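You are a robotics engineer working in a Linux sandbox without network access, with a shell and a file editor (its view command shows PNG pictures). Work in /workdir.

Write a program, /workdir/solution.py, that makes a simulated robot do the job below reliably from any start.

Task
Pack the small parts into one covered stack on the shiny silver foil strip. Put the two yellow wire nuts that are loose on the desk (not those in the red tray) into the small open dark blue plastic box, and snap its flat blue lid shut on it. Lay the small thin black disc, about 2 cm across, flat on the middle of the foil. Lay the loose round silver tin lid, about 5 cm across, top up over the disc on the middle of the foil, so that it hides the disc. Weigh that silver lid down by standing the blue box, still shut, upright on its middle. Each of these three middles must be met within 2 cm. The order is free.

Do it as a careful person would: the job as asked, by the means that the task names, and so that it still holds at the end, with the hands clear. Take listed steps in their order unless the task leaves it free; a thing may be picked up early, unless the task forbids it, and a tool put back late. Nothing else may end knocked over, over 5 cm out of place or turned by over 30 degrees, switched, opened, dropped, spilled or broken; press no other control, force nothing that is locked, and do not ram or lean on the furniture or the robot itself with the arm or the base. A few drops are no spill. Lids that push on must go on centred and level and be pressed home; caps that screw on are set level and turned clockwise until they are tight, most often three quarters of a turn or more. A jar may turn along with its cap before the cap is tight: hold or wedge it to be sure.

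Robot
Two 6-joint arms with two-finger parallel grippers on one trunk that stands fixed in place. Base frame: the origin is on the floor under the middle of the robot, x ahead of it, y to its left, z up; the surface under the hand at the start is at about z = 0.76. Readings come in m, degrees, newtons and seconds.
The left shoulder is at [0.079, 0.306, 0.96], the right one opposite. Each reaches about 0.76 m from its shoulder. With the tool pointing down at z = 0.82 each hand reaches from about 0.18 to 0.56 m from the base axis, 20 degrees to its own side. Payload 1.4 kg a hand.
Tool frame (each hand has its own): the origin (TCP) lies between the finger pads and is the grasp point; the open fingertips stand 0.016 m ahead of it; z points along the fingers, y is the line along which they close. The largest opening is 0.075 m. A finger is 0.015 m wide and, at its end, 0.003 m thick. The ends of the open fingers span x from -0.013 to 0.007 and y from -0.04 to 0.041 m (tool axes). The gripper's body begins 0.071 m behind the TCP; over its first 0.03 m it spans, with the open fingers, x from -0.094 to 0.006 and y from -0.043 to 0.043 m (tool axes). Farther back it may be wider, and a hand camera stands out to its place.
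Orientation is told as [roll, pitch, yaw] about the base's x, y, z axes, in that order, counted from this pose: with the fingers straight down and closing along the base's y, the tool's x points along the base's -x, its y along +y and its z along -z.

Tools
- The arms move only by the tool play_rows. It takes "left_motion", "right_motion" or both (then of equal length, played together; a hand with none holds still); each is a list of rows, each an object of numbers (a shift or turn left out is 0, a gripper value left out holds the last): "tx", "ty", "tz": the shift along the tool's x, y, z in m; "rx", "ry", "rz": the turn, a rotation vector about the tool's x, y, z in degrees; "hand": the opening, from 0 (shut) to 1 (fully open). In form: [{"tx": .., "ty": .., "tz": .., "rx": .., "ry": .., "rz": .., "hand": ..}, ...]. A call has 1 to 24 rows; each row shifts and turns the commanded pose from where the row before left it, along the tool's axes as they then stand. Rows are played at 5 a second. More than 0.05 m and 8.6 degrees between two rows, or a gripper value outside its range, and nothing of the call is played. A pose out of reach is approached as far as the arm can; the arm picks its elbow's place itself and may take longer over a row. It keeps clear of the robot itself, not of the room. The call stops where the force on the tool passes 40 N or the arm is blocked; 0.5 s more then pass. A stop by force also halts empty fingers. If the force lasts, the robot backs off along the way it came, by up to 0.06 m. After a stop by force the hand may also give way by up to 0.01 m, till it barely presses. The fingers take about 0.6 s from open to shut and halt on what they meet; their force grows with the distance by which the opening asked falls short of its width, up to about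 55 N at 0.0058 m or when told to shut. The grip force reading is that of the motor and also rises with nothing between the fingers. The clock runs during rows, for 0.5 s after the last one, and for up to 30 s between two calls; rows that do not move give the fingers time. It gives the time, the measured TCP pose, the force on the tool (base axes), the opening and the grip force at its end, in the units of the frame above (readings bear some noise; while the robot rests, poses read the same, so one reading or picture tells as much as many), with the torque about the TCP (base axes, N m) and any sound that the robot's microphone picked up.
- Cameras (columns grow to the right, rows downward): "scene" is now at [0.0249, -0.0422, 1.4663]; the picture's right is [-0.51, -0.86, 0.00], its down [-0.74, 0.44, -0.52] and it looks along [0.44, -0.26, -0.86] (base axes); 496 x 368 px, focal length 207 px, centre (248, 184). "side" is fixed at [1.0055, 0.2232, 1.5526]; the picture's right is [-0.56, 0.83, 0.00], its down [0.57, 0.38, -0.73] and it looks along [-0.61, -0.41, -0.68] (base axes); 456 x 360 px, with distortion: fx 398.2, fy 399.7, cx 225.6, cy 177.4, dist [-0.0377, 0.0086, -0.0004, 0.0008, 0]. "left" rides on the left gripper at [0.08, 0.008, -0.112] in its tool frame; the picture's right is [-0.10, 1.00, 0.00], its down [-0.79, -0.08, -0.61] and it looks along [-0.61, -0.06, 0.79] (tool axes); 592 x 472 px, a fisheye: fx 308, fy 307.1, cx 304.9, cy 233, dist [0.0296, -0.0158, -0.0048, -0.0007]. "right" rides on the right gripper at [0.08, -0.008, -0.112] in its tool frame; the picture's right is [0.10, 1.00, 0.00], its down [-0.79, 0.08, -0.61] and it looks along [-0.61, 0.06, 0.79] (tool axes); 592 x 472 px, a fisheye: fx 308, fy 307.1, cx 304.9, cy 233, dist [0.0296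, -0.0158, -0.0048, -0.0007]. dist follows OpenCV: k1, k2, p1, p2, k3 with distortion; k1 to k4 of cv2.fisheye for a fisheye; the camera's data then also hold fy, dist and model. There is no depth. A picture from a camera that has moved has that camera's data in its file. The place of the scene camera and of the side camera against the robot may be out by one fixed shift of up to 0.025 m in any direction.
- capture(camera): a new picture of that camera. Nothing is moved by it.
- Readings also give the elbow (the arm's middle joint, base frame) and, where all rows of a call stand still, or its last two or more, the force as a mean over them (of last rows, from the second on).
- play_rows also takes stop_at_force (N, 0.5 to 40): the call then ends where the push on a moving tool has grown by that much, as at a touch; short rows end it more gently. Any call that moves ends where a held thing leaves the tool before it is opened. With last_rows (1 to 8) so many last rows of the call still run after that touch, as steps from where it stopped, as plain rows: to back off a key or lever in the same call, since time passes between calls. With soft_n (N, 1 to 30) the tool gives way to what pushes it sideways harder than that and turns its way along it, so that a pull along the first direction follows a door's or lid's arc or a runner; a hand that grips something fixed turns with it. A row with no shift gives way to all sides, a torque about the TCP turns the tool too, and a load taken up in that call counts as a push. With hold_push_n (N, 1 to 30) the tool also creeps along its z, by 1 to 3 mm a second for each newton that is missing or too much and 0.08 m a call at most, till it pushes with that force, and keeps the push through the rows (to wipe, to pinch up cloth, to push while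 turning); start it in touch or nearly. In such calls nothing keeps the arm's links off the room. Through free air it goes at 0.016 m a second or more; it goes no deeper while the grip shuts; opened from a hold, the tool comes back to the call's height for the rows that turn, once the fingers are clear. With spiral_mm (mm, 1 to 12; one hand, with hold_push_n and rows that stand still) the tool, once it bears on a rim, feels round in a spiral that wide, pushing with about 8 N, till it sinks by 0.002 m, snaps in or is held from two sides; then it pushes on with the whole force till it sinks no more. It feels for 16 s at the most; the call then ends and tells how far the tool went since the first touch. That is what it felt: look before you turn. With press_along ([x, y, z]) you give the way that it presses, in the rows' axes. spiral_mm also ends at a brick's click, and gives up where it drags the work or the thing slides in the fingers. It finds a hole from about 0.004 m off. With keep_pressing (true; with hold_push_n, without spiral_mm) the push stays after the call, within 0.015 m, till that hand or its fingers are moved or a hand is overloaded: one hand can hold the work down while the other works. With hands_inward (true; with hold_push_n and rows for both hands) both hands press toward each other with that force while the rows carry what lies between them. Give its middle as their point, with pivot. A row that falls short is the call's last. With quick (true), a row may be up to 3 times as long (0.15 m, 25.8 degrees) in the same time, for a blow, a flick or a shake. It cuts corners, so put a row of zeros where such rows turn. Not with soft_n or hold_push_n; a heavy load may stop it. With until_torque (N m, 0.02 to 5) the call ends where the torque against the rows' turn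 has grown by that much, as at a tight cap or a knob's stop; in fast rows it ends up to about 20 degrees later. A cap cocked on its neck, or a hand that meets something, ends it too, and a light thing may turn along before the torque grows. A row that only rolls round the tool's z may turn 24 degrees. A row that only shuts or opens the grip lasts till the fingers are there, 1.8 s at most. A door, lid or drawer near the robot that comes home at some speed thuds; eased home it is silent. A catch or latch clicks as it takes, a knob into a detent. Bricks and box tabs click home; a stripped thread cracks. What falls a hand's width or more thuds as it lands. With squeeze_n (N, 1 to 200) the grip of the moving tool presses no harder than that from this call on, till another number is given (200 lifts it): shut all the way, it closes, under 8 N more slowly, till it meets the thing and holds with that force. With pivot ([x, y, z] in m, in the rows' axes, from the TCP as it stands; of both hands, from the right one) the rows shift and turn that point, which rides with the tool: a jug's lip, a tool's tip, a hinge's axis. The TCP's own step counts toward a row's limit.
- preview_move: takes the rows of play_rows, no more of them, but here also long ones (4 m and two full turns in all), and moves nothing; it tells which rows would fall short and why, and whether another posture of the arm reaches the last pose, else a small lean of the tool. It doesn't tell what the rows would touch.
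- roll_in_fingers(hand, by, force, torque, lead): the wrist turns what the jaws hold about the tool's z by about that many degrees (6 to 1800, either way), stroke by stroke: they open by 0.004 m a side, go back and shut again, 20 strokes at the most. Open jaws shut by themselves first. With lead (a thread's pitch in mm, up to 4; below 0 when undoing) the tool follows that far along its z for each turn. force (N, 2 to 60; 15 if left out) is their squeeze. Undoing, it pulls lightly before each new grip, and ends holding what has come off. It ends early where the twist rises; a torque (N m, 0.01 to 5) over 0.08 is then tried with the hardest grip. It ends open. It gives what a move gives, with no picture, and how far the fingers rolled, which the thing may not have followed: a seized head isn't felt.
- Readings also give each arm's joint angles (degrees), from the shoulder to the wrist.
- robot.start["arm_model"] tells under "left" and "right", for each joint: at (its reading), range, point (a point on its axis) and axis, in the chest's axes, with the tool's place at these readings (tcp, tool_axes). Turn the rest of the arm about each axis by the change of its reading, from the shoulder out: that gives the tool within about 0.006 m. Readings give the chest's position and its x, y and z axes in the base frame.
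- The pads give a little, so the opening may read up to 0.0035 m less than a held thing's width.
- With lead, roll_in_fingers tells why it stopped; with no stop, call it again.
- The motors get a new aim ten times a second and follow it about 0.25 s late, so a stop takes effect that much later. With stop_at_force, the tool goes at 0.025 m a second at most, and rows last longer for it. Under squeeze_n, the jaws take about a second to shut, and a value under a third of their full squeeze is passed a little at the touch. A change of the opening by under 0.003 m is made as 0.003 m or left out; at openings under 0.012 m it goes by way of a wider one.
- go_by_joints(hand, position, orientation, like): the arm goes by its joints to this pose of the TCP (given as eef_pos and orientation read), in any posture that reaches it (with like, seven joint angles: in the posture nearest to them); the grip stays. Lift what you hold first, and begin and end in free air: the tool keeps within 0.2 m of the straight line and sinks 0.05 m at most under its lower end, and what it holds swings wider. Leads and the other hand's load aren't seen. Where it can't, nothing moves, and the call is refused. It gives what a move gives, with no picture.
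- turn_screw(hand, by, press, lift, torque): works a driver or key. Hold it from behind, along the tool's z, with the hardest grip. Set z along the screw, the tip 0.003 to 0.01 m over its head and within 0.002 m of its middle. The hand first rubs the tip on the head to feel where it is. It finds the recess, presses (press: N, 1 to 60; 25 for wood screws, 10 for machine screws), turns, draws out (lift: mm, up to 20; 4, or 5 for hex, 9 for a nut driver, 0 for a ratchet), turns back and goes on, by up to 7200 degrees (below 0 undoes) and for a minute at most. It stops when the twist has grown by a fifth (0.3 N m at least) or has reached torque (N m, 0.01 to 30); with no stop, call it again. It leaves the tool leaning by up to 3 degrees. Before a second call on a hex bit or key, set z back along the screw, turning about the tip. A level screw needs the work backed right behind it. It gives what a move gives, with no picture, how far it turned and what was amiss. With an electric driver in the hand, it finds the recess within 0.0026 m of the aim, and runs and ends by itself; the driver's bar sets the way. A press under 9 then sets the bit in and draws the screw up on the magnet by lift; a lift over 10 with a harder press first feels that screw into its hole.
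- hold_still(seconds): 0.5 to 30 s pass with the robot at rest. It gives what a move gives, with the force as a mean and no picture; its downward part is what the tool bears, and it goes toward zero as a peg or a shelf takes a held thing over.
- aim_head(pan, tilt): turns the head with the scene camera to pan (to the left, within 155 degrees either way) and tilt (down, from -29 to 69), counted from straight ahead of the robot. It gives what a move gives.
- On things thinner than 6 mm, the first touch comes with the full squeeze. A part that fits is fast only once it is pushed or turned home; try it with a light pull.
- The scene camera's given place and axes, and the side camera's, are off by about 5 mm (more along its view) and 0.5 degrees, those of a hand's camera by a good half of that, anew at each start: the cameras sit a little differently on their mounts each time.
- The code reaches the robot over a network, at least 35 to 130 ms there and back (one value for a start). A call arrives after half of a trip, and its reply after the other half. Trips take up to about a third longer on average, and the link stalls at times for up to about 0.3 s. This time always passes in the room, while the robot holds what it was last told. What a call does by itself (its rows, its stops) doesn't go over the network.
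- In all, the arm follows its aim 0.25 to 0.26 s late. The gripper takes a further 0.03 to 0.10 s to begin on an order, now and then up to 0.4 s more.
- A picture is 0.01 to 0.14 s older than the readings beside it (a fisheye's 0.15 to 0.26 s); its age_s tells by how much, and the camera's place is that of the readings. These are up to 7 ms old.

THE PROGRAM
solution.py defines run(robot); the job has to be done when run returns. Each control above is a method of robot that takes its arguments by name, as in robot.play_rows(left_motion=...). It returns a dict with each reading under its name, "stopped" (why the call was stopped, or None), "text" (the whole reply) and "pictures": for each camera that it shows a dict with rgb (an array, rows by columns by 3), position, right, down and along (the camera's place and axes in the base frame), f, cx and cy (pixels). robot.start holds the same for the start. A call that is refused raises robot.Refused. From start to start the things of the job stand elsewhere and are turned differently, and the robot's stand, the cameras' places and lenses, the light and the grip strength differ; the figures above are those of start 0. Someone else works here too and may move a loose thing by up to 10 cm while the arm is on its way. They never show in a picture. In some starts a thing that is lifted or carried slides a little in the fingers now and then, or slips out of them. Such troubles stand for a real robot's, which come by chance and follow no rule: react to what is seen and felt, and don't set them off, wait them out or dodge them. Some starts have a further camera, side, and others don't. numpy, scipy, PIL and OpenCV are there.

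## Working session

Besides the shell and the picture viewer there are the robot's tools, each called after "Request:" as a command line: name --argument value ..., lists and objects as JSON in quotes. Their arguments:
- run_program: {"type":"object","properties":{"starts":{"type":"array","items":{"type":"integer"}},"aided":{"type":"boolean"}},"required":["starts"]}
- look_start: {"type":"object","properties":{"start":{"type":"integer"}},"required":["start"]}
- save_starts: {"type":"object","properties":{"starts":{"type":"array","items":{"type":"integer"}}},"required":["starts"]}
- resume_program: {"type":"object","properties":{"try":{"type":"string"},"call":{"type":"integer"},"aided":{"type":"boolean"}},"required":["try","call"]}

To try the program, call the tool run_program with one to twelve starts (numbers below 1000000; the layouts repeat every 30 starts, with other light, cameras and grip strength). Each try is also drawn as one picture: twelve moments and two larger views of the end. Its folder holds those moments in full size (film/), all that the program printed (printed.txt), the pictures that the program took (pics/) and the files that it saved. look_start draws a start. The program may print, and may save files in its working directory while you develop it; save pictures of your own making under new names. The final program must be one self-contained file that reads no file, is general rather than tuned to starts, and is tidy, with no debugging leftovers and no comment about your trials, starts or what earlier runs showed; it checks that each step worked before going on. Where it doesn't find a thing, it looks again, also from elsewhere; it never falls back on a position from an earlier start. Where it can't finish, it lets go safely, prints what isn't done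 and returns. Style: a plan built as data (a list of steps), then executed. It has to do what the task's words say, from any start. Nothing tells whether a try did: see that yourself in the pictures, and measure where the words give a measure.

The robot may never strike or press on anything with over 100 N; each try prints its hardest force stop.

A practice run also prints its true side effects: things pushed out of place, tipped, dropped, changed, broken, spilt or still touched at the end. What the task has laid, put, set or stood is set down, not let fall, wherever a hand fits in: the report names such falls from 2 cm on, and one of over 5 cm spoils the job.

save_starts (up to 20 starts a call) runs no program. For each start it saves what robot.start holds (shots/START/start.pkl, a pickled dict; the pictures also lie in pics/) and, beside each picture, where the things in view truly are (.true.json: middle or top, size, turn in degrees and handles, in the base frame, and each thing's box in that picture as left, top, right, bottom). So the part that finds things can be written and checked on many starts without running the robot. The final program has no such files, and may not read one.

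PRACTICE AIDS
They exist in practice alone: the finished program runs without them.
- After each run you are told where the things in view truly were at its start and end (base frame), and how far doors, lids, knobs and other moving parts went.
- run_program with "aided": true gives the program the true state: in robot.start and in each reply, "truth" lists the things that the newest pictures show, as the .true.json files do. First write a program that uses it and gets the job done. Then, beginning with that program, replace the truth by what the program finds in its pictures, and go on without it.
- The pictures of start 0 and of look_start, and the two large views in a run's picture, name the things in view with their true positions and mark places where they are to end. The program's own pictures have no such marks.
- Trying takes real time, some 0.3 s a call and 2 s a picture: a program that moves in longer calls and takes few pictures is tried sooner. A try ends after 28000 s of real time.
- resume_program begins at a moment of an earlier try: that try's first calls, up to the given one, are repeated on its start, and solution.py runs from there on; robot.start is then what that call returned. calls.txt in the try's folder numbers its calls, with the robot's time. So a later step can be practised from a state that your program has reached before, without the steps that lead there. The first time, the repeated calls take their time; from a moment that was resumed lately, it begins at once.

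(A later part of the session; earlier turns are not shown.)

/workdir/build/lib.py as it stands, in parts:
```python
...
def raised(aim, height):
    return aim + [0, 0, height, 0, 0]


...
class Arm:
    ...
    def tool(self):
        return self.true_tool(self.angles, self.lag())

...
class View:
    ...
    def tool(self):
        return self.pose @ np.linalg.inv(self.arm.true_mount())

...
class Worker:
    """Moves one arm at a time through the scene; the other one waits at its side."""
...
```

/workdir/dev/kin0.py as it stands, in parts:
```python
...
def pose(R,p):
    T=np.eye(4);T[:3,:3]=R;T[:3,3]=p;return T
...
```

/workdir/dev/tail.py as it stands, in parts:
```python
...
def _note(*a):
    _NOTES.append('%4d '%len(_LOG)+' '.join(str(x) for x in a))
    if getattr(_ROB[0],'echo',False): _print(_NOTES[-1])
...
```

```bash
cd /workdir && cat src/80_work.py
```

```text
# ---------------------------------------------------------------- looking and handling

# The right hand's aims for a look over the desk, with the angles in degrees; the left hand mirrors
# them. The first three share one orientation, which the calibration starts from.
SURVEY = [(0.27, -0.12, 0.90, 0, 0), (0.34, -0.15, 0.95, 0, 0), (0.28, -0.20, 0.95, 0, 0),
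          (0.235, -0.04, 0.93, 0, 0), (0.37, 0.02, 0.92, 35, 12), (0.31, -0.02, 0.89, 90, 0),
          (0.33, -0.12, 0.89, -50, 0), (0.46, -0.10, 0.92, 10, 28), (0.29, -0.18, 0.88, 0, -20),
          (0.33, -0.30, 0.90, 80, 0), (0.30, -0.36, 0.93, -20, 0)]
PARKED = (0.27, -0.40, 0.96, 0, 0)


def mirrored(arm, entry):
    return np.array(entry) * [1, -arm.sign, 1, -arm.sign * DEG, DEG]


class Worker:
    """Moves one arm at a time through the scene; the other one waits at its side."""

    def __init__(self, robot, things):
        self.robot, self.scene = robot, Scene(things)
        self.arms = [Arm(robot, side) for side in ("right", "left")]
        self.calibration = Calibration(self.arms)
        self.views = {}                # each arm's latest
        self.busy = None

    # -- moving

    def floor(self, arm):
        """A function that tells how low the fingertips may pass at an aim. A load is carried low,
        unless something stands in an unknown place."""
        relief, hold = self.scene.relief(), self.scene.hold
        points = np.concatenate([hand_points(arm.width)] + ([hold.solid()] if hold else []))
        least = DESK if hold and not self.scene.missing() else HOVER

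        def floor(aim):
            placed = apply(tool_pose(aim), points)
            return aim[2] + max(relief.depth(placed, 0.014) + CLEARANCE, least - placed[:, 2].min())
        return floor

    def travel(self, arm, goal):
        """Rise, go across, and stop as low over the goal as is safe."""
        self.engage(arm)
        way = lowest_way(arm, goal, self.floor(arm))
        if way[0][2] > arm.aim[2] + 0.002:
            arm.move(raised(arm.aim, 0.002), way[0], pace=0.012)
        arm.move(*way[1:], pace=0.025)

    def engage(self, arm):
        if self.busy not in (None, arm):
            self.travel(self.busy, mirrored(self.busy, PARKED))
        self.busy = arm

    def open_to(self, arm, opening):
        if abs(arm.width - opening) > 0.003:
            arm.grip(opening)

    # -- looking

    def picture(self, arm):
        arm.rest()
        self.views[arm] = View(arm, self.robot.capture(camera=arm.side)["pictures"][arm.side])
        return self.views[arm]

    def look(self, arm):
        view = self.picture(arm)
        self.calibration.add(view)
        if self.scene.hold:
            self.scene.update_hold(view)
        self.scene.update(view)
        return view

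    def begin(self):
        """Calibrate both arms on the desk's grain, and find the things and the clutter."""
        for arm in self.arms:
            arm.move(mirrored(arm, PARKED))
        for arm in self.arms:
            views = []
            for entry in SURVEY:
                arm.move(mirrored(arm, entry))
                views.append(self.picture(arm))
            arm.move(mirrored(arm, PARKED))
            self.calibration.begin_arm(views)
        self.calibration.join_arms()
        self.calibration.anchor_to_plate()
        for arm in self.arms:
            arm.aim = arm.present_aim()
        self.take_stock(self.calibration.views)

    def take_stock(self, views):
        for thing in self.scene.things:
            if not thing.known:
                self.scene.search(thing, views)
        self.scene.map_clutter(views)
        for view in views:
            view.forget_colours()

    def survey_again(self):
        if self.scene.hold:
            self.put_away()
        views = []
        for arm in self.arms:
            self.open_to(arm, MAX_OPENING)
            for entry in SURVEY:
                self.travel(arm, mirrored(arm, entry))
                views.append(self.look(arm))
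        self.take_stock(views)

    def vantage(self, arm, thing, near, tried=(), steep=0.0):
        """The stance, like `near` but unlike those tried, from which the thing shows best.
        `steep` is the worth of having the camera straight above it."""
        floor, options = self.floor(arm), []
        for swing, ahead, lean in itertools.product(np.radians([0, 30, -30, 60, -60, 90, -90]),
                                                    (0, 0.03, 0.055, 0.08, 0.11), {near[4], 0.0, 24 * DEG}):
            aim = np.r_[thing.place + ahead * heading(near[3] + swing), DESK, near[3] + swing, lean]
            aim[2] = floor(aim)
            eye = (tool_pose(aim) @ arm.mount)[:2, 3]
            cost = (abs(swing) / (30 * DEG) + abs(lean - near[4]) / (12 * DEG) + ahead / 0.1 + (aim[2] - DESK) / 0.05
                    + steep * np.linalg.norm(eye - thing.place) / 0.03 + arm.reluctance(aim)
                    + sum(4 * max(0, 1 - abs(aim[3] - other[3]) / (55 * DEG)) for other in tried))
            options.append(Stance(aim, arm.width, cost))
        best = Stance(None, arm.width, np.inf)
        for option in sorted(options, key=lambda option: option.cost):
            if option.cost < best.cost and arm.ease(option.aim) > 2 * DEG:
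                share = self.scene.in_sight(self.views[arm].foreseen(option.aim), thing)
                option.cost += 15 * max(0, 0.95 - share) + 3 * (arm.ease(raised(option.aim, 0.05)) < 0)
                best = min(best, option, key=lambda stance: stance.cost)
        return best

    def look_at(self, arm, thing, near, steep=0.0):
        """Get a close picture of the thing, trying other sides if need be."""
        tried = []
        while thing.known and len(tried) < 3:
            aim = self.vantage(arm, thing, near, tried, steep).aim
            if aim is None:
                break
            tried.append(aim)
            self.travel(arm, aim)
            view = self.look(arm)
            if thing.seen_in is view:
                return view
        thing.known = False
        raise Setback(f"the {thing.name} is not where it was")

    def arm_for(self, place):
        """The arm to look at this place with: the one that is loaded, or else the nearer one."""
        if self.scene.hold:
            return self.busy
        return min(self.arms, key=lambda arm: np.linalg.norm(place - arm.points[0, :2]) - 0.06 * (arm is self.busy))

    def search_around(self, thing):
        """Look for the thing from several sides of where it was last."""
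        arm, views = self.arm_for(thing.place), []
        if not self.scene.hold:
            self.open_to(arm, MAX_OPENING)
        middle = np.r_[max(thing.place[0], 0.22), thing.place[1]]
        for swing, ahead in ((0, 0.03), (55, 0.02), (-55, 0.02), (0, 0.09), (0, -0.04)):
            yaw = arm.bearing(middle) / 2 + swing * DEG
            aims = (np.r_[middle + ahead * heading(yaw) - back * heading(arm.bearing(middle)), DESK + 0.11, yaw, lean]
                    for back, lean in itertools.product((0, 0.05, 0.1), np.radians([0, 15, 30])))
            aim = next((aim for aim in aims if arm.ease(aim) > 4 * DEG), None)
            if aim is not None:
                self.travel(arm, aim)
                views.append(self.look(arm))
            if len(views) > 2 and self.scene.search(thing, views):
                break
        return thing.known

    def locate(self, thing):
        thing.searches += 1
        if thing.pose is None or not self.search_around(thing):
            self.survey_again()
            self.scene.suppose_hidden(thing)

    # -- handling

    def plan(self, thing, placing):
        """The arm and the grasp that serve best for both taking and placing, or None."""
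        here, there = self.scene.relief(*self.scene.pile(thing)), self.scene.relief(thing, *placing.touches())
        options = []
        for arm in self.arms:
            for span, stances in grasps(thing):
                for grasp in ranked(arm, stances, here)[:1]:
                    hold = Hold(arm, thing, np.linalg.inv(tool_pose(grasp.aim)) @ thing.pose, span)
                    for release in ranked(arm, placing.stances(hold), there)[:1]:
                        options.append((grasp.cost + release.cost - 0.3 * (arm is self.busy), hold, grasp, release))
        for _, hold, grasp, release in sorted(options, key=lambda option: option[0]):
            self.engage(hold.arm)
            self.open_to(hold.arm, grasp.opening)
            if hold.arm.may_reach(grasp.aim) and hold.arm.may_reach(release.aim):
                return hold, grasp
        return None

    def lower(self, arm, aim, pace=0.012):
        """Come down gently to the aim; a hand that stays well above it has met something."""
        steps = [raised(aim, height) for height in (0.008, 0.003) if aim[2] + height < arm.aim[2]]
        arm.move(*steps, aim, pace=pace)
        for _ in range(3):
            if -0.006 < arm.miss()[2] < -0.0013 or np.linalg.norm(arm.miss()[:2]) > 0.002:
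                arm.move(aim, aim)
        if arm.miss()[2] < -0.005:
            arm.shunned.append(aim)
            raise Setback("the hand has met something on its way down")

    def withdraw(self, arm):
        if arm.astray:
            arm.shunned.append(arm.aim)
            arm.regain_command()
        rise = self.floor(arm)(arm.aim) - arm.aim[2]
        if rise > 0.005:
            arm.move(raised(arm.aim, 0.003), raised(arm.aim, rise), pace=0.012)

    def pick(self, hold, grasp):
        arm, thing = hold.arm, hold.thing
        planned = thing.pose
        self.look_at(arm, thing, grasp.aim)
        if apart(thing.pose, planned) > 0.005:
            raise Setback(f"the {thing.name} has moved")
        aim = np.r_[thing.place, grasp.aim[2:]]
        aim[3] += wrap(yaw_of(thing.pose) - yaw_of(planned), np.pi)
        arm.shunned.append(aim)        # should the thing come to lie here again, another grasp is better
        self.travel(arm, aim)
        self.lower(arm, aim)
        arm.grip(0, squeeze_n=thing.shape.squeeze)
        if abs(arm.width - hold.span) > 0.006:
            arm.grip(grasp.opening)
            thing.known = False
            raise Setback(f"the fingers missed the {thing.name}")
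        askew = wrap(yaw_of(thing.pose) - arm.present_aim()[3], np.pi / 2)     # the fingers have turned it square
        hold.pose = np.linalg.inv(arm.tool()) @ thing.pose @ standing(0, 0, -askew, 0)
        hold.pose[1, 3] = 0
        self.scene.hold = hold

    def best_release(self, placing):
        hold = self.scene.hold
        for release in ranked(hold.arm, placing.stances(hold), self.scene.relief(*placing.touches()))[:8]:
            if hold.arm.may_reach(release.aim):
                return release
        raise Setback(f"the {hold.thing.name} cannot be brought to its place")

    def let_go(self, opening):
        hold, arm = self.scene.hold, self.scene.hold.arm
        self.check_grip()
        pose = arm.tool() @ hold.pose
        arm.grip(opening)
        self.scene.hold = None
        thing = hold.thing
        thing.pose = standing(*pose[:2, 3], yaw_of(pose), self.scene.support(thing, thing.shape, pose))

    def set_down(self, release):
        arm = self.scene.hold.arm
        try:
            self.lower(arm, raised(release.aim, -0.001), pace=0.005)
        except Setback:
            if np.linalg.norm(arm.miss()) > 0.012:     # or else it is a load that has slid and lands early
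                raise
        self.let_go(release.opening)
        self.withdraw(arm)

    def check_grip(self):
        if self.scene.hold.lost():
            raise Setback(f"the {self.scene.hold.thing.name} has slipped out")

    def carry(self, thing, placing):
        """Take the thing, unless it is in the hand already, and place it; False if no arm can do both."""
        if not self.scene.hold:
            choice = self.plan(thing, placing)
            if not choice:
                return False
            self.pick(*choice)
        self.scene.hold.placings += 1
        placing.place(self, self.scene.hold)
        return True

    def free_spot(self, thing, near):
        """The bare place on the desk nearest to `near` with room for this thing and the hand."""
        relief = self.scene.relief(thing)
        room = ring(*[thing.shape.length + 0.03] * 2, thing.shape.length / 2 + 0.015, DESK)
        room = np.concatenate([room * [part, part, 1] for part in (0.2, 0.6, 1)])
        for spot in sorted(self.calibration.proven_desk(), key=lambda spot: np.linalg.norm(spot - near)):
            if relief.depth(room + [*spot, 0], 0.014) < 0.001:
                return spot
        raise Setback(f"there is no free place for the {thing.name}")

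    def put_away(self):
        """Set down what the hand holds on a free place nearby."""
        hold = self.scene.hold
        OnDesk(self.free_spot(hold.thing, hold.arm.aim[:2])).place(self, hold)

    def recover(self):
        """Bring the hand back into free air, and take note of a lost load."""
        hold = self.scene.hold
        if self.busy:
            self.withdraw(self.busy)
        if hold and hold.lost():
            hold.thing.pose = standing(*(hold.arm.tool() @ hold.pose)[:2, 3])
            hold.thing.known, self.scene.hold = False, None

    def put_straight_down(self):
        """Lower what the hand holds onto whatever lies below it."""
        hold, aim = self.scene.hold, self.scene.hold.arm.aim
        gap = -self.scene.relief().depth(apply(tool_pose(aim), hold.solid()), 0.002)
        self.set_down(Stance(raised(aim, -gap), hold.span + 0.008))

    def stand_down(self, unload):
        """Let go of any load in this way, and take the hands clear."""
        if self.scene.hold:
            unload(self)
        self.engage(None)
```

```bash
cd /workdir && cat src/85_place.py src/90_job.py; cat mk.sh dev/tail.py dev/drop.py
```

```text
# ---------------------------------------------------------------- ways of placing

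class OnDesk:
    """Set a thing down on a bare spot."""

    def __init__(self, spot):
        self.spot = spot

    def touches(self):
        return []

    def stances(self, hold):
        return releases(hold, np.r_[self.spot, DESK], YAWS)

    def place(self, worker, hold):
        release = worker.best_release(self)
        worker.travel(hold.arm, release.aim)
        worker.set_down(release)


class OnTop:
    """Set a thing down on the middle of another one."""
    TOLERANCE = 0.01
    LIMIT = 0.017                             # only beyond this is a pile taken apart again

    def __init__(self, scene, base):
        self.scene, self.base = scene, base

    def touches(self):
        return self.scene.pile(self.base)

    def level(self):
        return self.base.top

    def target(self):
        return np.r_[self.base.place, self.level()]

    def stances(self, hold):
        return releases(hold, self.target(), YAWS)

    def approach(self, worker, hold):
        """Take a fresh look at the base, and bring the load over it."""
        worker.look_at(hold.arm, self.base, worker.best_release(self).aim)
        release = worker.best_release(self)
        worker.travel(hold.arm, release.aim if release.entry is None else release.entry)
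        worker.check_grip()
        return release

    def place(self, worker, hold):
        release = self.approach(worker, hold)
        worker.set_down(release)
        worker.look_at(hold.arm, hold.thing, release.aim)

    def locate(self, worker, thing):
        worker.locate(thing)

    def done(self, thing):
        if thing not in self.scene.exposed() or not self.base.known:
            return False
        covered = any(other.top > thing.top for other in self.scene.pile(thing))
        return (apart(thing.pose, self.base.pose) < (self.LIMIT if covered else self.TOLERANCE)
                and abs(thing.pose[2, 3] - self.level()) < 0.004)


class Over(OnTop):
    """Set a hollow lid down so that it hides another thing, on the middle of what that lies on."""
    PLAY = 0.004                              # how far off the hidden thing's middle it may be aimed

    def level(self):
        return self.base.pose[2, 3]

    def ground(self):
        return min(self.scene.pile(self.base), key=lambda thing: thing.top)

    def target(self):
        offset = self.ground().place - self.base.place
        return super().target() + np.r_[offset, 0] * self.PLAY / max(np.linalg.norm(offset), self.PLAY)

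    def done(self, thing):
        return super().done(thing) and apart(thing.pose, self.ground().pose) < self.LIMIT


class SnapOn(OnTop):
    """Press a lid onto its box until it snaps."""

    def stances(self, hold):
        askew = yaw_of(tool_pose([0, 0, 0, 0, hold.level_lean()]) @ hold.pose)
        yaws = wrap(yaw_of(self.base.pose) - askew, np.pi) + np.array([-np.pi, 0, np.pi])
        return releases(hold, self.target(), yaws)

    def place(self, worker, hold):
        arm, box = hold.arm, self.base
        release = self.approach(worker, hold)
        self.seat(arm, release.aim)
        if not self.press(arm):
            raise Setback(f"the {hold.thing.name} did not snap shut")
        box.shape, box.shapes, hold.thing.cover = SHUT_BOX, (SHUT_BOX,), box
        worker.let_go(release.opening)
        worker.withdraw(arm)
        worker.look_at(arm, box, release.aim)

    def seat(self, arm, aim):
        """Lay the lid on the rim, again and again until it lies true."""
        for _ in range(6):
            arm.move(raised(aim, 0.005), raised(aim, 0.004), pace=0.012)
            arm.move(raised(aim, 0.001), aim)
            if np.linalg.norm(arm.miss()[:2]) < 0.0008:
                break
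            aim = raised(aim, max(0, -arm.miss()[2] - 0.002))      # a lid that has slid meets the rim early

    def press(self, arm):
        snapped = False
        for force in (8, 16, 24):
            arm.push_down(force)
            snapped = "snap" in str(arm.reply.get("heard"))
            if snapped:
                break
        arm.push_down(1)
        return snapped

    def done(self, thing):
        return thing.cover is self.base


class Inside(OnTop):
    """Lower a nut into the open box, as deep as the fingers go, and leave it at a free end."""
    ROOM = np.array([[0.056, 0.025],          # of the box's opening, less a margin that is wider
                     [0.056, 0.020]])         # where the fingers' wedge stands across it and could jam
    FLOOR = 0.004
    OPENING = 0.0122
    FALL = 0.016                              # the fingers go no deeper than leaves the nut this far to drop

    def contents(self):
        return [thing for thing in self.scene.things if thing.cover is self.base]

    def stances(self, hold):
        box, stances = self.base, []
        taken = np.mean([thing.pose[0, 3] for thing in self.contents()] or [0])
        for quarter, lean in itertools.product(range(-4, 5), LEANS):
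            tool, room = tool_pose([0, 0, 0, quarter * np.pi / 2, lean]), self.ROOM[quarter % 2]
            load = apply(tool, hold.solid())
            points = np.r_[apply(tool, finger_points(self.OPENING, 0.001)), load]
            enough = box.shape.height - self.FLOOR + load[:, 2].min() - self.FALL
            for depth in np.arange(enough, 0.003, -0.001):
                sunk = points[points[:, 2] < depth, :2]
                low, high = -room / 2 - sunk.min(0), room / 2 - sunk.max(0)
                if (low <= high).all():
                    along = max(np.clip([-0.016, 0.016], low[0], high[0]), key=lambda x: abs(x - taken))
                    places = np.array([[along, (low[1] + high[1]) / 2, box.shape.height - depth],
                                       [along, 0, box.shape.height]])
                    aim, entry = (np.r_[place, yaw_of(box.pose) + quarter * np.pi / 2, lean]
                                  for place in apply(box.pose, places))
                    cost = (enough - depth + max(0, 0.016 - abs(along - taken))) / 0.002
                    stances.append(Stance(aim, self.OPENING, cost, entry))
                    break
        return stances

    def place(self, worker, hold):
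        arm, nut = hold.arm, hold.thing
        release = self.approach(worker, hold)
        worker.lower(arm, raised(release.entry, -0.001))
        worker.lower(arm, release.aim)
        worker.let_go(release.opening)
        nut.known = False
        arm.grip(0)                           # shut fingers cannot catch on the walls
        if arm.width > 0.004:
            arm.grip(release.opening)
        worker.withdraw(arm)
        if not self.find_inside(worker, arm, nut, release.aim):
            raise Setback(f"the {nut.name} does not show in the box")

    def find_inside(self, worker, arm, nut, near):
        """Look down into the box and count the nuts: one to each yellow patch, two to a large one."""
        box, cell = self.base, 0.0005
        view = worker.look_at(arm, box, near, steep=3.0)
        places = at_height(np.mgrid[-0.03:0.03:cell, -0.013:0.013:cell].transpose(1, 2, 0), 0.012)
        yellow = sample(view.masks["warm"], view.project(apply(box.pose, places)), cv2.INTER_NEAREST)
        areas = cv2.connectedComponentsWithStats(yellow)[2][1:, cv2.CC_STAT_AREA] * cell ** 2
        if (areas > 25e-6).sum() + (areas > 220e-6).sum() > len(self.contents()):
            nut.known, nut.cover = True, box
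            nut.pose = standing(*places[yellow > 0, :2].mean(0), 0, self.FLOOR)
        return nut.known

    def locate(self, worker, nut):
        """A nut that went missing near the box may have dropped into it."""
        box = self.base
        if nut.pose is not None and box.known and apart(nut.pose, box.pose) < 0.05:
            arm = worker.arm_for(box.place)
            yaw = arm.bearing(box.place) + wrap(yaw_of(box.pose) - arm.bearing(box.place), np.pi)
            if self.find_inside(worker, arm, nut, np.r_[box.pose[:3, 3], yaw, 0]):
                return
        worker.locate(nut)

    def done(self, thing):
        return thing.cover is self.base


# ---------------------------------------------------------------- the job

THINGS = {                                     # in the order in which they are sought
    "blue box": (OPEN_BOX,),
    "blue lid": (BOX_LID,),
    "tin lid": (TIN_LID,),
    "black disc": (DISC,),
    "first wire nut": (NUT, FALLEN_NUT),
    "second wire nut": (NUT, FALLEN_NUT),
    "foil": (FOIL,),
}

PLAN = [                                       # thing, way of placing it, where, what must be in place first
    ("first wire nut", Inside, "blue box", []),
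    ("second wire nut", Inside, "blue box", []),
    ("blue lid", SnapOn, "blue box", []),
    ("black disc", OnTop, "foil", []),
    ("tin lid", Over, "black disc", ["black disc"]),
    ("blue box", OnTop, "tin lid", ["blue lid", "tin lid"]),
]
ATTEMPTS = 10                                  # at each step
SEARCHES = 2                                   # for a thing, before it is given up
MIDDLE = np.array([0.33, 0.0])                 # both hands reach here


@dataclass(eq=False)
class Step:
    thing: Thing
    placing: OnTop
    needs: list
    attempts: int = 0

    def done(self):
        return self.placing.done(self.thing)

    def open(self):
        return not self.done() and self.attempts < ATTEMPTS and all(step.done() for step in self.needs)


def find_missing(worker, step):
    """Seek whatever is not where it was: the step's own things, and the others once."""
    needed = (step.placing.base, step.thing)
    for thing in worker.scene.missing():
        if not thing.known and thing.searches < (SEARCHES if thing in needed else 1):
            if thing is step.thing:
                step.placing.locate(worker, thing)
            else:
                worker.locate(thing)
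    for thing in needed:
        if not thing.known:
            if thing.searches >= SEARCHES:
                step.attempts = ATTEMPTS
            raise Setback(f"the {thing.name} was not found")


def attempt(worker, step, later):
    """Do the step, or what has to come before it: clear the way, or bring its thing within reach."""
    scene, thing, base = worker.scene, step.thing, step.placing.base
    find_missing(worker, step)
    if step.done():
        return
    if scene.hold and (scene.hold.thing is not thing or scene.hold.placings > 2):
        worker.put_away()
    blocking = [other for other in scene.exposed(thing, base) if other in later and other.top > base.top
                and (other in scene.pile(base) or other in scene.pile(thing) and other.top > thing.top)]
    if blocking and not scene.hold:
        moved = max(blocking, key=lambda other: other.top)
        worker.carry(moved, OnDesk(worker.free_spot(moved, MIDDLE)))
    elif not worker.carry(thing, step.placing):
        worker.carry(thing, OnDesk(worker.free_spot(thing, MIDDLE)))


def succeeds(worker, action, *arguments):
    """Run the action from a safe state, and tell whether it came to its end."""
    try:
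        worker.recover()
        action(worker, *arguments)
    except (Setback, worker.robot.Refused) as setback:
        print("Setback:", setback)
        return False
    return True


def run(robot):
    things = {name: Thing(name, shapes) for name, shapes in THINGS.items()}
    worker = Worker(robot, list(things.values()))
    steps = []
    for name, way, base, needs in PLAN:
        steps.append(Step(things[name], way(worker.scene, things[base]), [s for s in steps if s.thing.name in needs]))
    if succeeds(worker, Worker.begin):
        while step := next((step for step in steps if step.open()), None):
            step.attempts += 1
            succeeds(worker, attempt, step, [other.thing for other in steps[steps.index(step) + 1:]])
    for unload in (Worker.put_away, Worker.put_away, Worker.put_straight_down, Worker.put_straight_down):
        if succeeds(worker, Worker.stand_down, unload):
            break
    for step in steps:
        if not step.done():
            print(f"Not done: the {step.thing.name} is not in its place")
#!/bin/bash
# usage: mk.sh [tail files]
cd /workdir; cat src/*.py > build/lib.py; cat build/lib.py "$@" > solution.py; python3 -m py_compile solution.py && wc -l solution.py


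# ======== development wrapper
import pickle, time, traceback, zlib
_NAMES={'blue box':'blue pill box','blue lid':'blue pill box lid','tin lid':'wide screw tin lid','black disc':'lens cap','first wire nut':'yellow wire nut','second wire nut':'yellow wire nut','foil':'antistatic bag'}
_CAP=560;_LOG=[];_NOTES=[];_ROB=[None]
def _note(*a):
    _NOTES.append('%4d '%len(_LOG)+' '.join(str(x) for x in a))
    if getattr(_ROB[0],'echo',False): _print(_NOTES[-1])
def _f(v,k=1,d=1): return '['+' '.join(f'{x*k:.{d}f}' for x in np.ravel(v))+']'
def _aim(a): return _f(a[:3],1000,0)+_f(a[3:],1/DEG,0)
class _Rec:
    def __init__(s,r): s.r=r;s.start=r.start;s.Refused=r.Refused;s.truth=None
    def __getattr__(s,n):
        if n=='echo': return getattr(s.r,'__dict__',{}).get('echo',False)
        f=getattr(s.r,n)
        def g(**k):
            if len(_LOG)>_CAP: raise KeyboardInterrupt('cap')
            try: out=f(**k)
            except s.Refused as e: _LOG.append((n,k,('refused',str(e))));_note('REFUSED',n,e);raise
            keep=dict(out)
            if n!='capture': keep.pop('pictures',None);keep.pop('truth',None)
            else: s.truth=out.get('truth')
            _LOG.append((n,k,keep))
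            if out.get('stopped') or out.get('heard'): _note('!!',n,out.get('stopped'),out.get('heard'))
            if n=='preview_move' and 'fall short' in out['text']: _note('preview:',out['text'][:200])
            return out
        return g
def _wrap(c,n,before=None,after=None):
    f=getattr(c,n)
    def g(*a,**k):
        if before: before(*a,**k)
        r=f(*a,**k)
        if after: after(r,*a,**k)
        return r
    setattr(c,n,g)
def _tr(names):
    return ' '.join(f"{t['name'][-8:]}{_f(t['centre'],1000,0)}y{t.get('yaw')}t{t.get('tilt')}" for t in (_ROB[0].truth or []) if t['name'] in names)
_SC={}
def _after_refit(r,s,view,thing,*a): _SC.setdefault(thing.name,round(r.score,2))
def _after_look(v,w,arm):
    _note('look',arm.side,_aim(arm.aim),'slack',_f(v.slack[:3],1e3),_f(v.slack[3:],1/DEG,2),' '.join(f"{t.name.split()[0] if 'nut' in t.name else t.name.split()[-1]}:{_SC.get(t.name,'-')}{'' if t.seen_in is v else '?'}" for t in w.scene.things if t.name in _SC))
    if _ROB[0].truth: _note('     truth',_tr(set(_NAMES.values())))
    _note('     mine ',' '.join(f"{t.name.split()[-1]}{_f(t.pose[:3,3],1000)}y{yaw_of(t.pose)/DEG:.1f}" for t in w.scene.things if t.seen_in is v),('hold '+_f(w.scene.hold.pose[:3,3],1e3)+_f(turn_vector(w.scene.hold.pose[:3,:3]),1/DEG)) if w.scene.hold else '')
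_wrap(Scene,'refit',after=_after_refit)
_wrap(Worker,'look',before=lambda *a:_SC.clear(),after=_after_look)
_wrap(Worker,'plan',after=lambda r,w,t,p:_note('PLAN',t.name,type(p).__name__,r and (r[0].arm.side,_aim(r[1].aim),r[0].span,round(float(r[1].cost),1))))
_wrap(Worker,'best_release',after=lambda r,w,p:_note('release',_aim(r.aim),round(float(r.cost),1)))
_wrap(Worker,'lower',after=lambda r,w,arm,aim,**k:_note('lowered err',_f((arm.present_aim()-aim)[:3],1e3),_f((arm.present_aim()-aim)[3:],1/DEG,2),'F',arm.reading('force')))
_wrap(Worker,'take_stock',after=lambda r,w,v:_note('stock',[(t.name,t.known and _f(t.place,1e3,0)) for t in w.scene.things],[_f(a.errors[6:9],1e3) for a in w.arms]))
_print=print
def print(*a):
    _NOTES.append('%4d PRINT '%len(_LOG)+' '.join(map(str,a)));_print(*a)
_wrap(Scene,'search',after=lambda r,s,t,v:_note('search',t.name,len(v),r,r and (_f(t.pose[:3,3],1e3,0),t.shape is FALLEN_NUT)))
_wrap(View,'plate_edge',after=lambda r,v:_note('plate edge',round(r,4)))
_wrap(Arm,'grip',after=lambda r,a,o,**k:_note('grip',round(o,4),'->',a.width))
_wrap(SnapOn,'seat',after=lambda r,s,arm,aim:_note('seated',_f(-arm.miss(),1e3),_f((arm.present_aim()-aim)[3:],1/DEG,2)))
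_cc=cv2.connectedComponentsWithStats
def _cc2(m,*a,**k):
    r=_cc(m,*a,**k);_note('blobs',r[2][1:,4]//4);return r
cv2.connectedComponentsWithStats=_cc2
_wrap(Arm,'push_down',after=lambda r,a,f:_note('push',f,_f((a.present_aim()-a.aim)[:3],1e3,2),a.reading('force'),a.reply.get('heard')))
_run=run
def run(robot):
    _LOG.clear();_NOTES.clear();r=_ROB[0]=_Rec(robot);t0=time.time()
    try: _run(r)
    except BaseException as e:
        _note(traceback.format_exc())
        if r.echo: raise
        print('CRASH',traceback.format_exc()[-400:])
    finally:
        if not r.echo:
            _note('real',round(time.time()-t0),'cpu',round(time.process_time()))
            open('notes.txt','w').write('\n'.join(_NOTES)+'\n')
            open('log.z','wb').write(zlib.compress(pickle.dumps((robot.start,_LOG)),1))

# ======== development: let go of loads in mid-carry, to exercise the recovery
_CAP=1000
_DROPS={'first wire nut':0.5,'second wire nut':0.5,'blue lid':0.8,'black disc':0.6,'tin lid':0.6,'blue box':1.0}
_D={}
_travel=Worker.travel
def _travel2(w,arm,goal):
    hold=w.scene.hold
    if 'rng' not in _D: _D['rng']=np.random.default_rng(zlib.crc32(repr((w.robot.start['left_eef_pos'],w.robot.start['right_eef_pos'])).encode())+_SEED)
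    rng=_D['rng']
    if hold and hold.arm is arm:
        if hold.thing.name not in _D: _D[hold.thing.name]=[int(rng.integers(2)),rng.random()] if rng.random()<_DROPS[hold.thing.name] else [-1,0]
        d=_D[hold.thing.name];d[0]-=1
        if d[0]==-1:
            w.engage(arm);way=lowest_way(arm,goal,w.floor(arm));k=1+int(d[1]*(len(way)-1))
            if way[0][2] > arm.aim[2] + 0.002: arm.move(raised(arm.aim, 0.002), way[0], pace=0.012)
            rt=arm.rows_through
            def rows(poses):
                r=rt(poses);r[max(0,len(r)-2)]['hand']=min(1,(hold.span+0.012)/0.075);return r
            if k>12: arm.move(*way[1:k-8],pace=0.025)
            arm.rows_through=rows
            _note('DROP',hold.thing.name,_aim(way[k]))
            try: arm.move(*way[(k-8 if k>12 else 1):k+1],pace=0.025)
            finally: del arm.rows_through
            arm.grip(0);arm.astray=True;arm.reply['stopped']='the held thing left the tool'
            raise Setback('dropped')
    return _travel(w,arm,goal)
Worker.travel=_travel2
_SEED=0
```

```bash
cd /workdir && cp -r src src_toppled && rm -r src && cp -r src_v6 src && cat > dev/slide.py <<'EOF'

# ======== development: take things too high, as if they had slid in the fingers
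_SL={'tin lid':0.0065,'black disc':0.003,'first wire nut':0.005,'blue lid':0.003,'blue box':0.006}
_S={'now':0}
_pick=Worker.pick;_lower=Worker.lower
def _lower2(w,arm,aim,**k):
    return _lower(w,arm,raised(aim,_S['now']),**k)
def _pick2(w,hold,grasp):
    _S['now']=d=0 if hold.thing.name in _S else _SL.get(hold.thing.name,0)
    try: _pick(w,hold,grasp)
    finally: _S['now']=0
    _S[hold.thing.name]=1
    up=hold.arm.tool()[:3,:3].T@np.array([0,0,d])
    hold.pose[:3,3]+=up
    _note('SLID',hold.thing.name,d)
Worker.lower=_lower2;Worker.pick=_pick2
EOF
./mk.sh dev/tail.py dev/slide.py; cat dev/sum.sh; cat dev/n.sh
```

```text
1871 solution.py
#!/bin/bash
# sum.sh NNN : one line of key figures a start
for d in /workdir/runs/$1_*; do f=$d/notes.txt
echo "== $(basename $d) $(tail -1 $f) | seats $(grep -c seated $f) $(grep 'push [1-9][0-9]* .*snap' $f | awk '{print "snap@"$3}') | blobs $(grep blobs $f | cut -d'[' -f2 | tr -d '\n') | plans $(grep PLAN $f | sed "s/.*PLAN //; s/first wire nut/n/; s/second wire nut/n/; s/blue lid/lid/; s/black disc/disc/; s/tin lid/tin/; s/blue box/box/; s/ Inside\| SnapOn\| OnTop\| Over//; s/ ('\(.\)[a-z]*'.*\]\[\([-0-9]*\) \([-0-9]*\)\]', [0-9.]*, \([0-9.]*\))/:\1\3(\4)/" | tr '\n' ' ')"
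grep "PRINT\|REFUSED\|Traceback\|!! play_rows [^N]" $f | cut -c1-150
done
#!/bin/bash
# n.sh RUN lo hi [all]: notes between two calls
f=$(ls -d /workdir/runs/$1*|head -1)/notes.txt
awk -v a=$2 -v b=$3 '$1+0>=a && $1+0<=b' $f | sed 's/ slack \[[^]]*\] \[[^]]*\]//; s/yNonetNone//; s/\.0t/t/g; s/wire //g; s/pill //; s/atic //; s/lens //' | if [ -n "$4" ]; then cat; else grep -v "truth\|mine"; fi | cut -c1-250
```

Request:
run_program --starts '[51,3,12,20]' --aided true

```text
start 51: the program ran to its end; ended at 323 s after 238 calls; force stops 0; side effects: none; picture: runs/027_start51/film.png
truly, at the start (base frame, m): yellow wire nut middle [0.342, 0.475, 0.769], turned -106.0 degrees; blue pill box middle [0.362, 0.133, 0.781], turned -90.0 degrees; yellow wire nut middle [0.341, 0.374, 0.769], turned -170.0 degrees; lens cap middle [0.301, 0.229, 0.763], turned 170.0 degrees; antistatic bag middle [0.234, 0.06, 0.767], its own corners [[0.213, 0.134, 0.761], [0.217, -0.014, 0.76], [0.254, -0.012, 0.771], [0.25, 0.133, 0.774]], 100% lying open; wide screw tin lid middle [0.22, 0.19, 0.765], turned -90.0 degrees; wide screw tin middle [0.143, 0.538, 0.779], turned -92.0 degrees; blue pill box lid middle [0.32, 0.02, 0.763], turned -90.0 degrees; narrow screw tin lid middle [0.25, 0.65, 0.793], turned -90.0 degrees; narrow screw tin middle [0.25, 0.65, 0.777], turned -90.0 degrees; screw bag middle [0.495, 0.089, 0.765], its own corners [[0.448, 0.075, 0.765], [0.509, 0.042, 0.764], [0.54, 0.101, 0.765], [0.481, 0.133, 0.766]], 100% lying open; extension cord middle [0.51, -0.066, 0.766]; long screwdriver middle [0.574, 0.03, 0.771], turned 67.0 degrees; black patch cable middle [0.433, 0.491, 0.763]; white dimmer knob middle [0.542, 0.176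, 0.814], turned to -0.0 degrees (shut 0.0, open 300.0); extension cord middle [0.47, -0.203, 0.764]
truly, at the end (base frame, m): yellow wire nut middle [0.234, 0.072, 0.783], turned 166.0 degrees; blue pill box middle [0.242, 0.059, 0.791], turned -58.0 degrees; yellow wire nut middle [0.251, 0.048, 0.783], turned 117.0 degrees; lens cap middle [0.235, 0.07, 0.764], turned 123.0 degrees; antistatic bag middle [0.237, 0.06, 0.762], its own corners [[0.215, 0.134, 0.766], [0.216, -0.013, 0.765], [0.255, -0.012, 0.766], [0.254, 0.134, 0.766]], 100% lying open; wide screw tin lid middle [0.24, 0.06, 0.765], turned -161.0 degrees; wide screw tin middle [0.143, 0.538, 0.779], turned -92.0 degrees; black patch cable middle [0.433, 0.491, 0.763]; string light bundle middle [0.496, -0.462, 0.782], turned -78.0 degrees; narrow screw tin lid middle [0.25, 0.65, 0.793], turned -90.0 degrees; desk display middle [0.516, 0.445, 0.81], turned -34.0 degrees; narrow screw tin middle [0.25, 0.65, 0.777], turned -90.0 degrees; plastic vial middle [0.513, 0.359, 0.764], turned -86.0 degrees; loyalty card middle [0.474, 0.264, 0.76], turned -101.0 degrees; short screwdriver middle [0.44, -0.668, 0.769], turned -82.0 degrees; extension cord middle [0.47, -0.203, 0.764]
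truly, parts that move: white dimmer knob turns from 0 (shut) to 300 (open) degrees: -0 at the start, -0 to -0 on the way, -0 at the end; clamp strap slides from 2 (shut) to 0 (open) mm: 0.1 at the start, 0.1 to 0.1 on the way, 0.1 at the end; wire stripper handle turns from 0 (shut) to 18 (open) degrees: 0 at the start, 0 to 0 on the way, 0 at the end; spinner wheel turns from 0 (shut) to 360 (open) degrees: -0 at the start, -0 to -0 on the way, -0 at the end; near clamp screw turns from 720 (shut) to 0 (open) degrees: 0 at the start, 0 to 0 on the way, 0 at the end; first plate screw turns from 1080 (shut) to 0 (open) degrees: 1080 at the start, 1080 to 1080 on the way, 1080 at the end; far clamp screw turns from 720 (shut) to 0 (open) degrees: 0 at the start, 0 to 0 on the way, 0 at the end; second plate screw turns from 1080 (shut) to 0 (open) degrees: 1080 at the start, 1080 to 1080 on the way, 1080 at the end

start 3: the program ran to its end; ended at 325 s after 227 calls; force stops 0; side effects: none; picture: runs/027_start3/film.png
truly, at the start (base frame, m): yellow wire nut middle [0.31, 0.19, 0.769], turned 159.0 degrees; blue pill box middle [0.357, -0.072, 0.781], turned -90.0 degrees; yellow wire nut middle [0.354, 0.078, 0.769], turned -69.0 degrees; lens cap middle [0.297, 0.119, 0.763], turned 17.0 degrees; antistatic bag middle [0.234, -0.14, 0.767], its own corners [[0.213, -0.066, 0.761], [0.217, -0.214, 0.76], [0.254, -0.212, 0.771], [0.25, -0.067, 0.774]], 100% lying open; wide screw tin lid middle [0.22, -0.01, 0.765], turned -90.0 degrees; blue pill box lid middle [0.32, -0.18, 0.763], turned -90.0 degrees; screw bag middle [0.495, -0.111, 0.765], its own corners [[0.448, -0.125, 0.765], [0.509, -0.158, 0.764], [0.54, -0.099, 0.765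], [0.481, -0.067, 0.766]], 100% lying open; white dimmer knob middle [0.542, -0.024, 0.814], turned to -0.0 degrees (shut 0.0, open 300.0); white dimmer middle [0.542, -0.024, 0.793], turned -82.0 degrees; extension cord middle [0.51, -0.266, 0.766]; white metal box middle [0.543, -0.032, 0.78], turned -82.0 degrees; long screwdriver middle [0.574, -0.17, 0.771], turned 67.0 degrees; loyalty card middle [0.474, 0.064, 0.76], turned -101.0 degrees; black patch cable middle [0.433, 0.291, 0.763]; wire stripper middle [0.596, -0.201, 0.765], turned 68.0 degrees
truly, at the end (base frame, m): yellow wire nut middle [0.246, -0.13, 0.783], turned 56.0 degrees; blue pill box middle [0.236, -0.14, 0.791], turned -135.0 degrees; yellow wire nut middle [0.236, -0.145, 0.779], turned -40.0 degrees; lens cap middle [0.237, -0.13, 0.764], turned -57.0 degrees; antistatic bag middle [0.236, -0.136, 0.762], its own corners [[0.214, -0.063, 0.767], [0.216, -0.21, 0.763], [0.255, -0.209, 0.766], [0.253, -0.063, 0.767]], 100% lying open; wide screw tin lid middle [0.235, -0.141, 0.765], turned -45.0 degrees; narrow screw tin lid middle [0.25, 0.45, 0.793], turned -90.0 degrees; narrow screw tin middle [0.25, 0.45, 0.777], turned -90.0 degrees; wide screw tin middle [0.332, 0.43, 0.779], turned 104.0 degrees; black patch cable middle [0.433, 0.291, 0.763]; extension cord middle [0.47, -0.403, 0.764]; patch cable plug middle [0.441, 0.525, 0.763], turned 165.0 degrees; blue pill box lid middle [0.236, -0.14, 0.815], turned -135.0 degrees; desk display middle [0.516, 0.245, 0.81], turned -34.0 degrees; extension cord middle [0.51, -0.266, 0.766]; extension cord socket middle [0.542, -0.494, 0.772], turned 20.0 degrees
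truly, parts that move: white dimmer knob turns from 0 (shut) to 300 (open) degrees: -0 at the start, -0 to -0 on the way, -0 at the end; clamp strap slides from 2 (shut) to 0 (open) mm: 0.1 at the start, 0.1 to 0.1 on the way, 0.1 at the end; second plate screw turns from 1080 (shut) to 0 (open) degrees: 1080 at the start, 1080 to 1080 on the way, 1080 at the end; near clamp screw turns from 720 (shut) to 0 (open) degrees: 0 at the start, 0 to 0 on the way, 0 at the end; first plate screw turns from 1080 (shut) to 0 (open) degrees: 1080 at the start, 1080 to 1080 on the way, 1080 at the end

start 12: the program ran to its end; ended at 325 s after 226 calls; force stops 0; side effects: none; picture: runs/027_start12/film.png
truly, at the start (base frame, m): yellow wire nut middle [0.263, 0.214, 0.769], turned -121.0 degrees; blue pill box middle [0.379, -0.081, 0.781], turned -90.0 degrees; yellow wire nut middle [0.328, 0.127, 0.769], turned -25.0 degrees; lens cap middle [0.214, 0.143, 0.763], turned 71.0 degrees; antistatic bag middle [0.234, -0.14, 0.767], its own corners [[0.213, -0.066, 0.761], [0.217, -0.214, 0.76], [0.254, -0.212, 0.771], [0.25, -0.067, 0.774]], 100% lying open; wide screw tin lid middle [0.22, -0.01, 0.765], turned -90.0 degrees; blue pill box lid middle [0.32, -0.18, 0.763], turned -90.0 degrees; black patch cable middle [0.433, 0.291, 0.763]; loyalty card middle [0.474, 0.064, 0.76], turned -101.0 degrees; desk display middle [0.516, 0.245, 0.81], turned -34.0 degrees; plastic vial middle [0.513, 0.158, 0.764], turned -86.0 degrees; patch cable plug middle [0.561, 0.171, 0.763], turned 86.0 degrees; white dimmer knob middle [0.542, -0.024, 0.814], turned to -0.0 degrees (shut 0.0, open 300.0); narrow screw tin lid middle [0.25, 0.45,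 0.793], turned -90.0 degrees; screw bag middle [0.495, -0.111, 0.765], its own corners [[0.448, -0.125, 0.765], [0.509, -0.158, 0.764], [0.54, -0.099, 0.765], [0.481, -0.067, 0.766]], 100% lying open; white dimmer middle [0.542, -0.024, 0.793], turned -82.0 degrees
truly, at the end (base frame, m): yellow wire nut middle [0.236, -0.145, 0.779], turned -44.0 degrees; blue pill box middle [0.235, -0.137, 0.791], turned -135.0 degrees; yellow wire nut middle [0.22, -0.143, 0.779], turned -23.0 degrees; lens cap middle [0.243, -0.137, 0.764], turned 130.0 degrees; antistatic bag middle [0.235, -0.14, 0.762], its own corners [[0.218, -0.065, 0.767], [0.21, -0.212, 0.764], [0.249, -0.214, 0.766], [0.257, -0.068, 0.766]], 100% lying open; wide screw tin lid middle [0.235, -0.14, 0.765], turned -45.0 degrees; narrow screw tin lid middle [0.25, 0.45, 0.793], turned -90.0 degrees; narrow screw tin middle [0.25, 0.45, 0.777], turned -90.0 degrees; wide screw tin middle [0.345, 0.477, 0.779], turned 118.0 degrees; black patch cable middle [0.433, 0.291, 0.763]; extension cord middle [0.47, -0.403, 0.764]; patch cable plug middle [0.441, 0.525, 0.763], turned 165.0 degrees; blue pill box lid middle [0.235, -0.137, 0.815], turned -135.0 degrees; desk display middle [0.516, 0.245, 0.81], turned -34.0 degrees; extension cord middle [0.51, -0.266, 0.766]; extension cord socket middle [0.542, -0.494, 0.772], turned 20.0 degrees
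truly, parts that move: white dimmer knob turns from 0 (shut) to 300 (open) degrees: -0 at the start, -0 to -0 on the way, -0 at the end; clamp strap slides from 2 (shut) to 0 (open) mm: 0.1 at the start, 0.1 to 0.1 on the way, 0.1 at the end; second plate screw turns from 1080 (shut) to 0 (open) degrees: 1080 at the start, 1080 to 1080 on the way, 1080 at the end; near clamp screw turns from 720 (shut) to 0 (open) degrees: 0 at the start, 0 to 0 on the way, 0 at the end; first plate screw turns from 1080 (shut) to 0 (open) degrees: 1080 at the start, 1080 to 1080 on the way, 1080 at the end

start 20: the program ran to its end; ended at 477 s after 400 calls; force stops 0; side effects: none; picture: runs/027_start20/film.png
truly, at the start (base frame, m): yellow wire nut middle [0.258, 0.184, 0.769], turned -99.0 degrees; blue pill box middle [0.345, -0.033, 0.781], turned -90.0 degrees; yellow wire nut middle [0.246, 0.048, 0.769], turned 177.0 degrees; lens cap middle [0.293, -0.067, 0.763], turned 70.0 degrees; antistatic bag middle [0.234, -0.14, 0.767], its own corners [[0.213, -0.066, 0.761], [0.217, -0.214, 0.76], [0.254, -0.212, 0.771], [0.25, -0.067, 0.774]], 100% lying open; wide screw tin lid middle [0.22, -0.01, 0.765], turned -90.0 degrees; blue pill box lid middle [0.32, -0.18, 0.763], turned -90.0 degrees; wide screw tin middle [0.306, 0.365, 0.779], turned -176.0 degrees; black patch cable middle [0.433, 0.291, 0.763]; desk display middle [0.516, 0.245, 0.81], turned -34.0 degrees; loyalty card middle [0.474, 0.064, 0.76], turned -101.0 degrees; plastic vial middle [0.513, 0.158, 0.764], turned -86.0 degrees; narrow screw tin lid middle [0.25, 0.45, 0.793], turned -90.0 degrees; patch cable plug middle [0.561, 0.171, 0.763], turned 86.0 degrees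; narrow screw tin middle [0.25, 0.45, 0.777], turned -90.0 degrees; screw bag middle [0.495, -0.111, 0.765], its own corners [[0.448, -0.125, 0.765], [0.509, -0.158, 0.764], [0.54, -0.099, 0.765], [0.481, -0.067, 0.766]], 100% lying open
truly, at the end (base frame, m): yellow wire nut middle [0.248, -0.129, 0.783], turned 153.0 degrees; blue pill box middle [0.237, -0.139, 0.791], turned -135.0 degrees; yellow wire nut middle [0.18, 0.02, 0.769], turned 178.0 degrees; lens cap middle [0.235, -0.134, 0.764], turned 141.0 degrees; antistatic bag middle [0.236, -0.14, 0.762], its own corners [[0.213, -0.067, 0.767], [0.217, -0.213, 0.764], [0.256, -0.212, 0.766], [0.252, -0.066, 0.767]], 100% lying open; wide screw tin lid middle [0.235, -0.14, 0.765], turned -105.0 degrees; narrow screw tin lid middle [0.25, 0.45, 0.793], turned -90.0 degrees; narrow screw tin middle [0.25, 0.45, 0.777], turned -90.0 degrees; wide screw tin middle [0.306, 0.365, 0.779], turned -176.0 degrees; black patch cable middle [0.433, 0.291, 0.763]; extension cord middle [0.47, -0.403, 0.764]; patch cable plug middle [0.441, 0.525, 0.763], turned 165.0 degrees; blue pill box lid middle [0.237, -0.139, 0.815], turned -135.0 degrees; extension cord middle [0.51, -0.266, 0.766]; desk display middle [0.516, 0.245, 0.81], turned -34.0 degrees; extension cord socket middle [0.542, -0.494, 0.772], turned 20.0 degrees
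truly, parts that move: clamp strap slides from 2 (shut) to 0 (open) mm: 0.1 at the start, 0.1 to 0.1 on the way, 0.1 at the end; white dimmer knob turns from 0 (shut) to 300 (open) degrees: -0 at the start, -0 to -0 on the way, -0 at the end; near clamp screw turns from 720 (shut) to 0 (open) degrees: 0 at the start, 0 to 0 on the way, 0 at the end; first plate screw turns from 1080 (shut) to 0 (open) degrees: 1080 at the start, 1080 to 1080 on the way, 1080 at the end; second plate screw turns from 1080 (shut) to 0 (open) degrees: 1080 at the start, 1080 to 1080 on the way, 1080 at the end
Setback: the fingers missed the second wire nut
Setback: the left arm was stopped: out of reach
Setback: the left arm was stopped: out of reach
Not done: the second wire nut is not in its place
```

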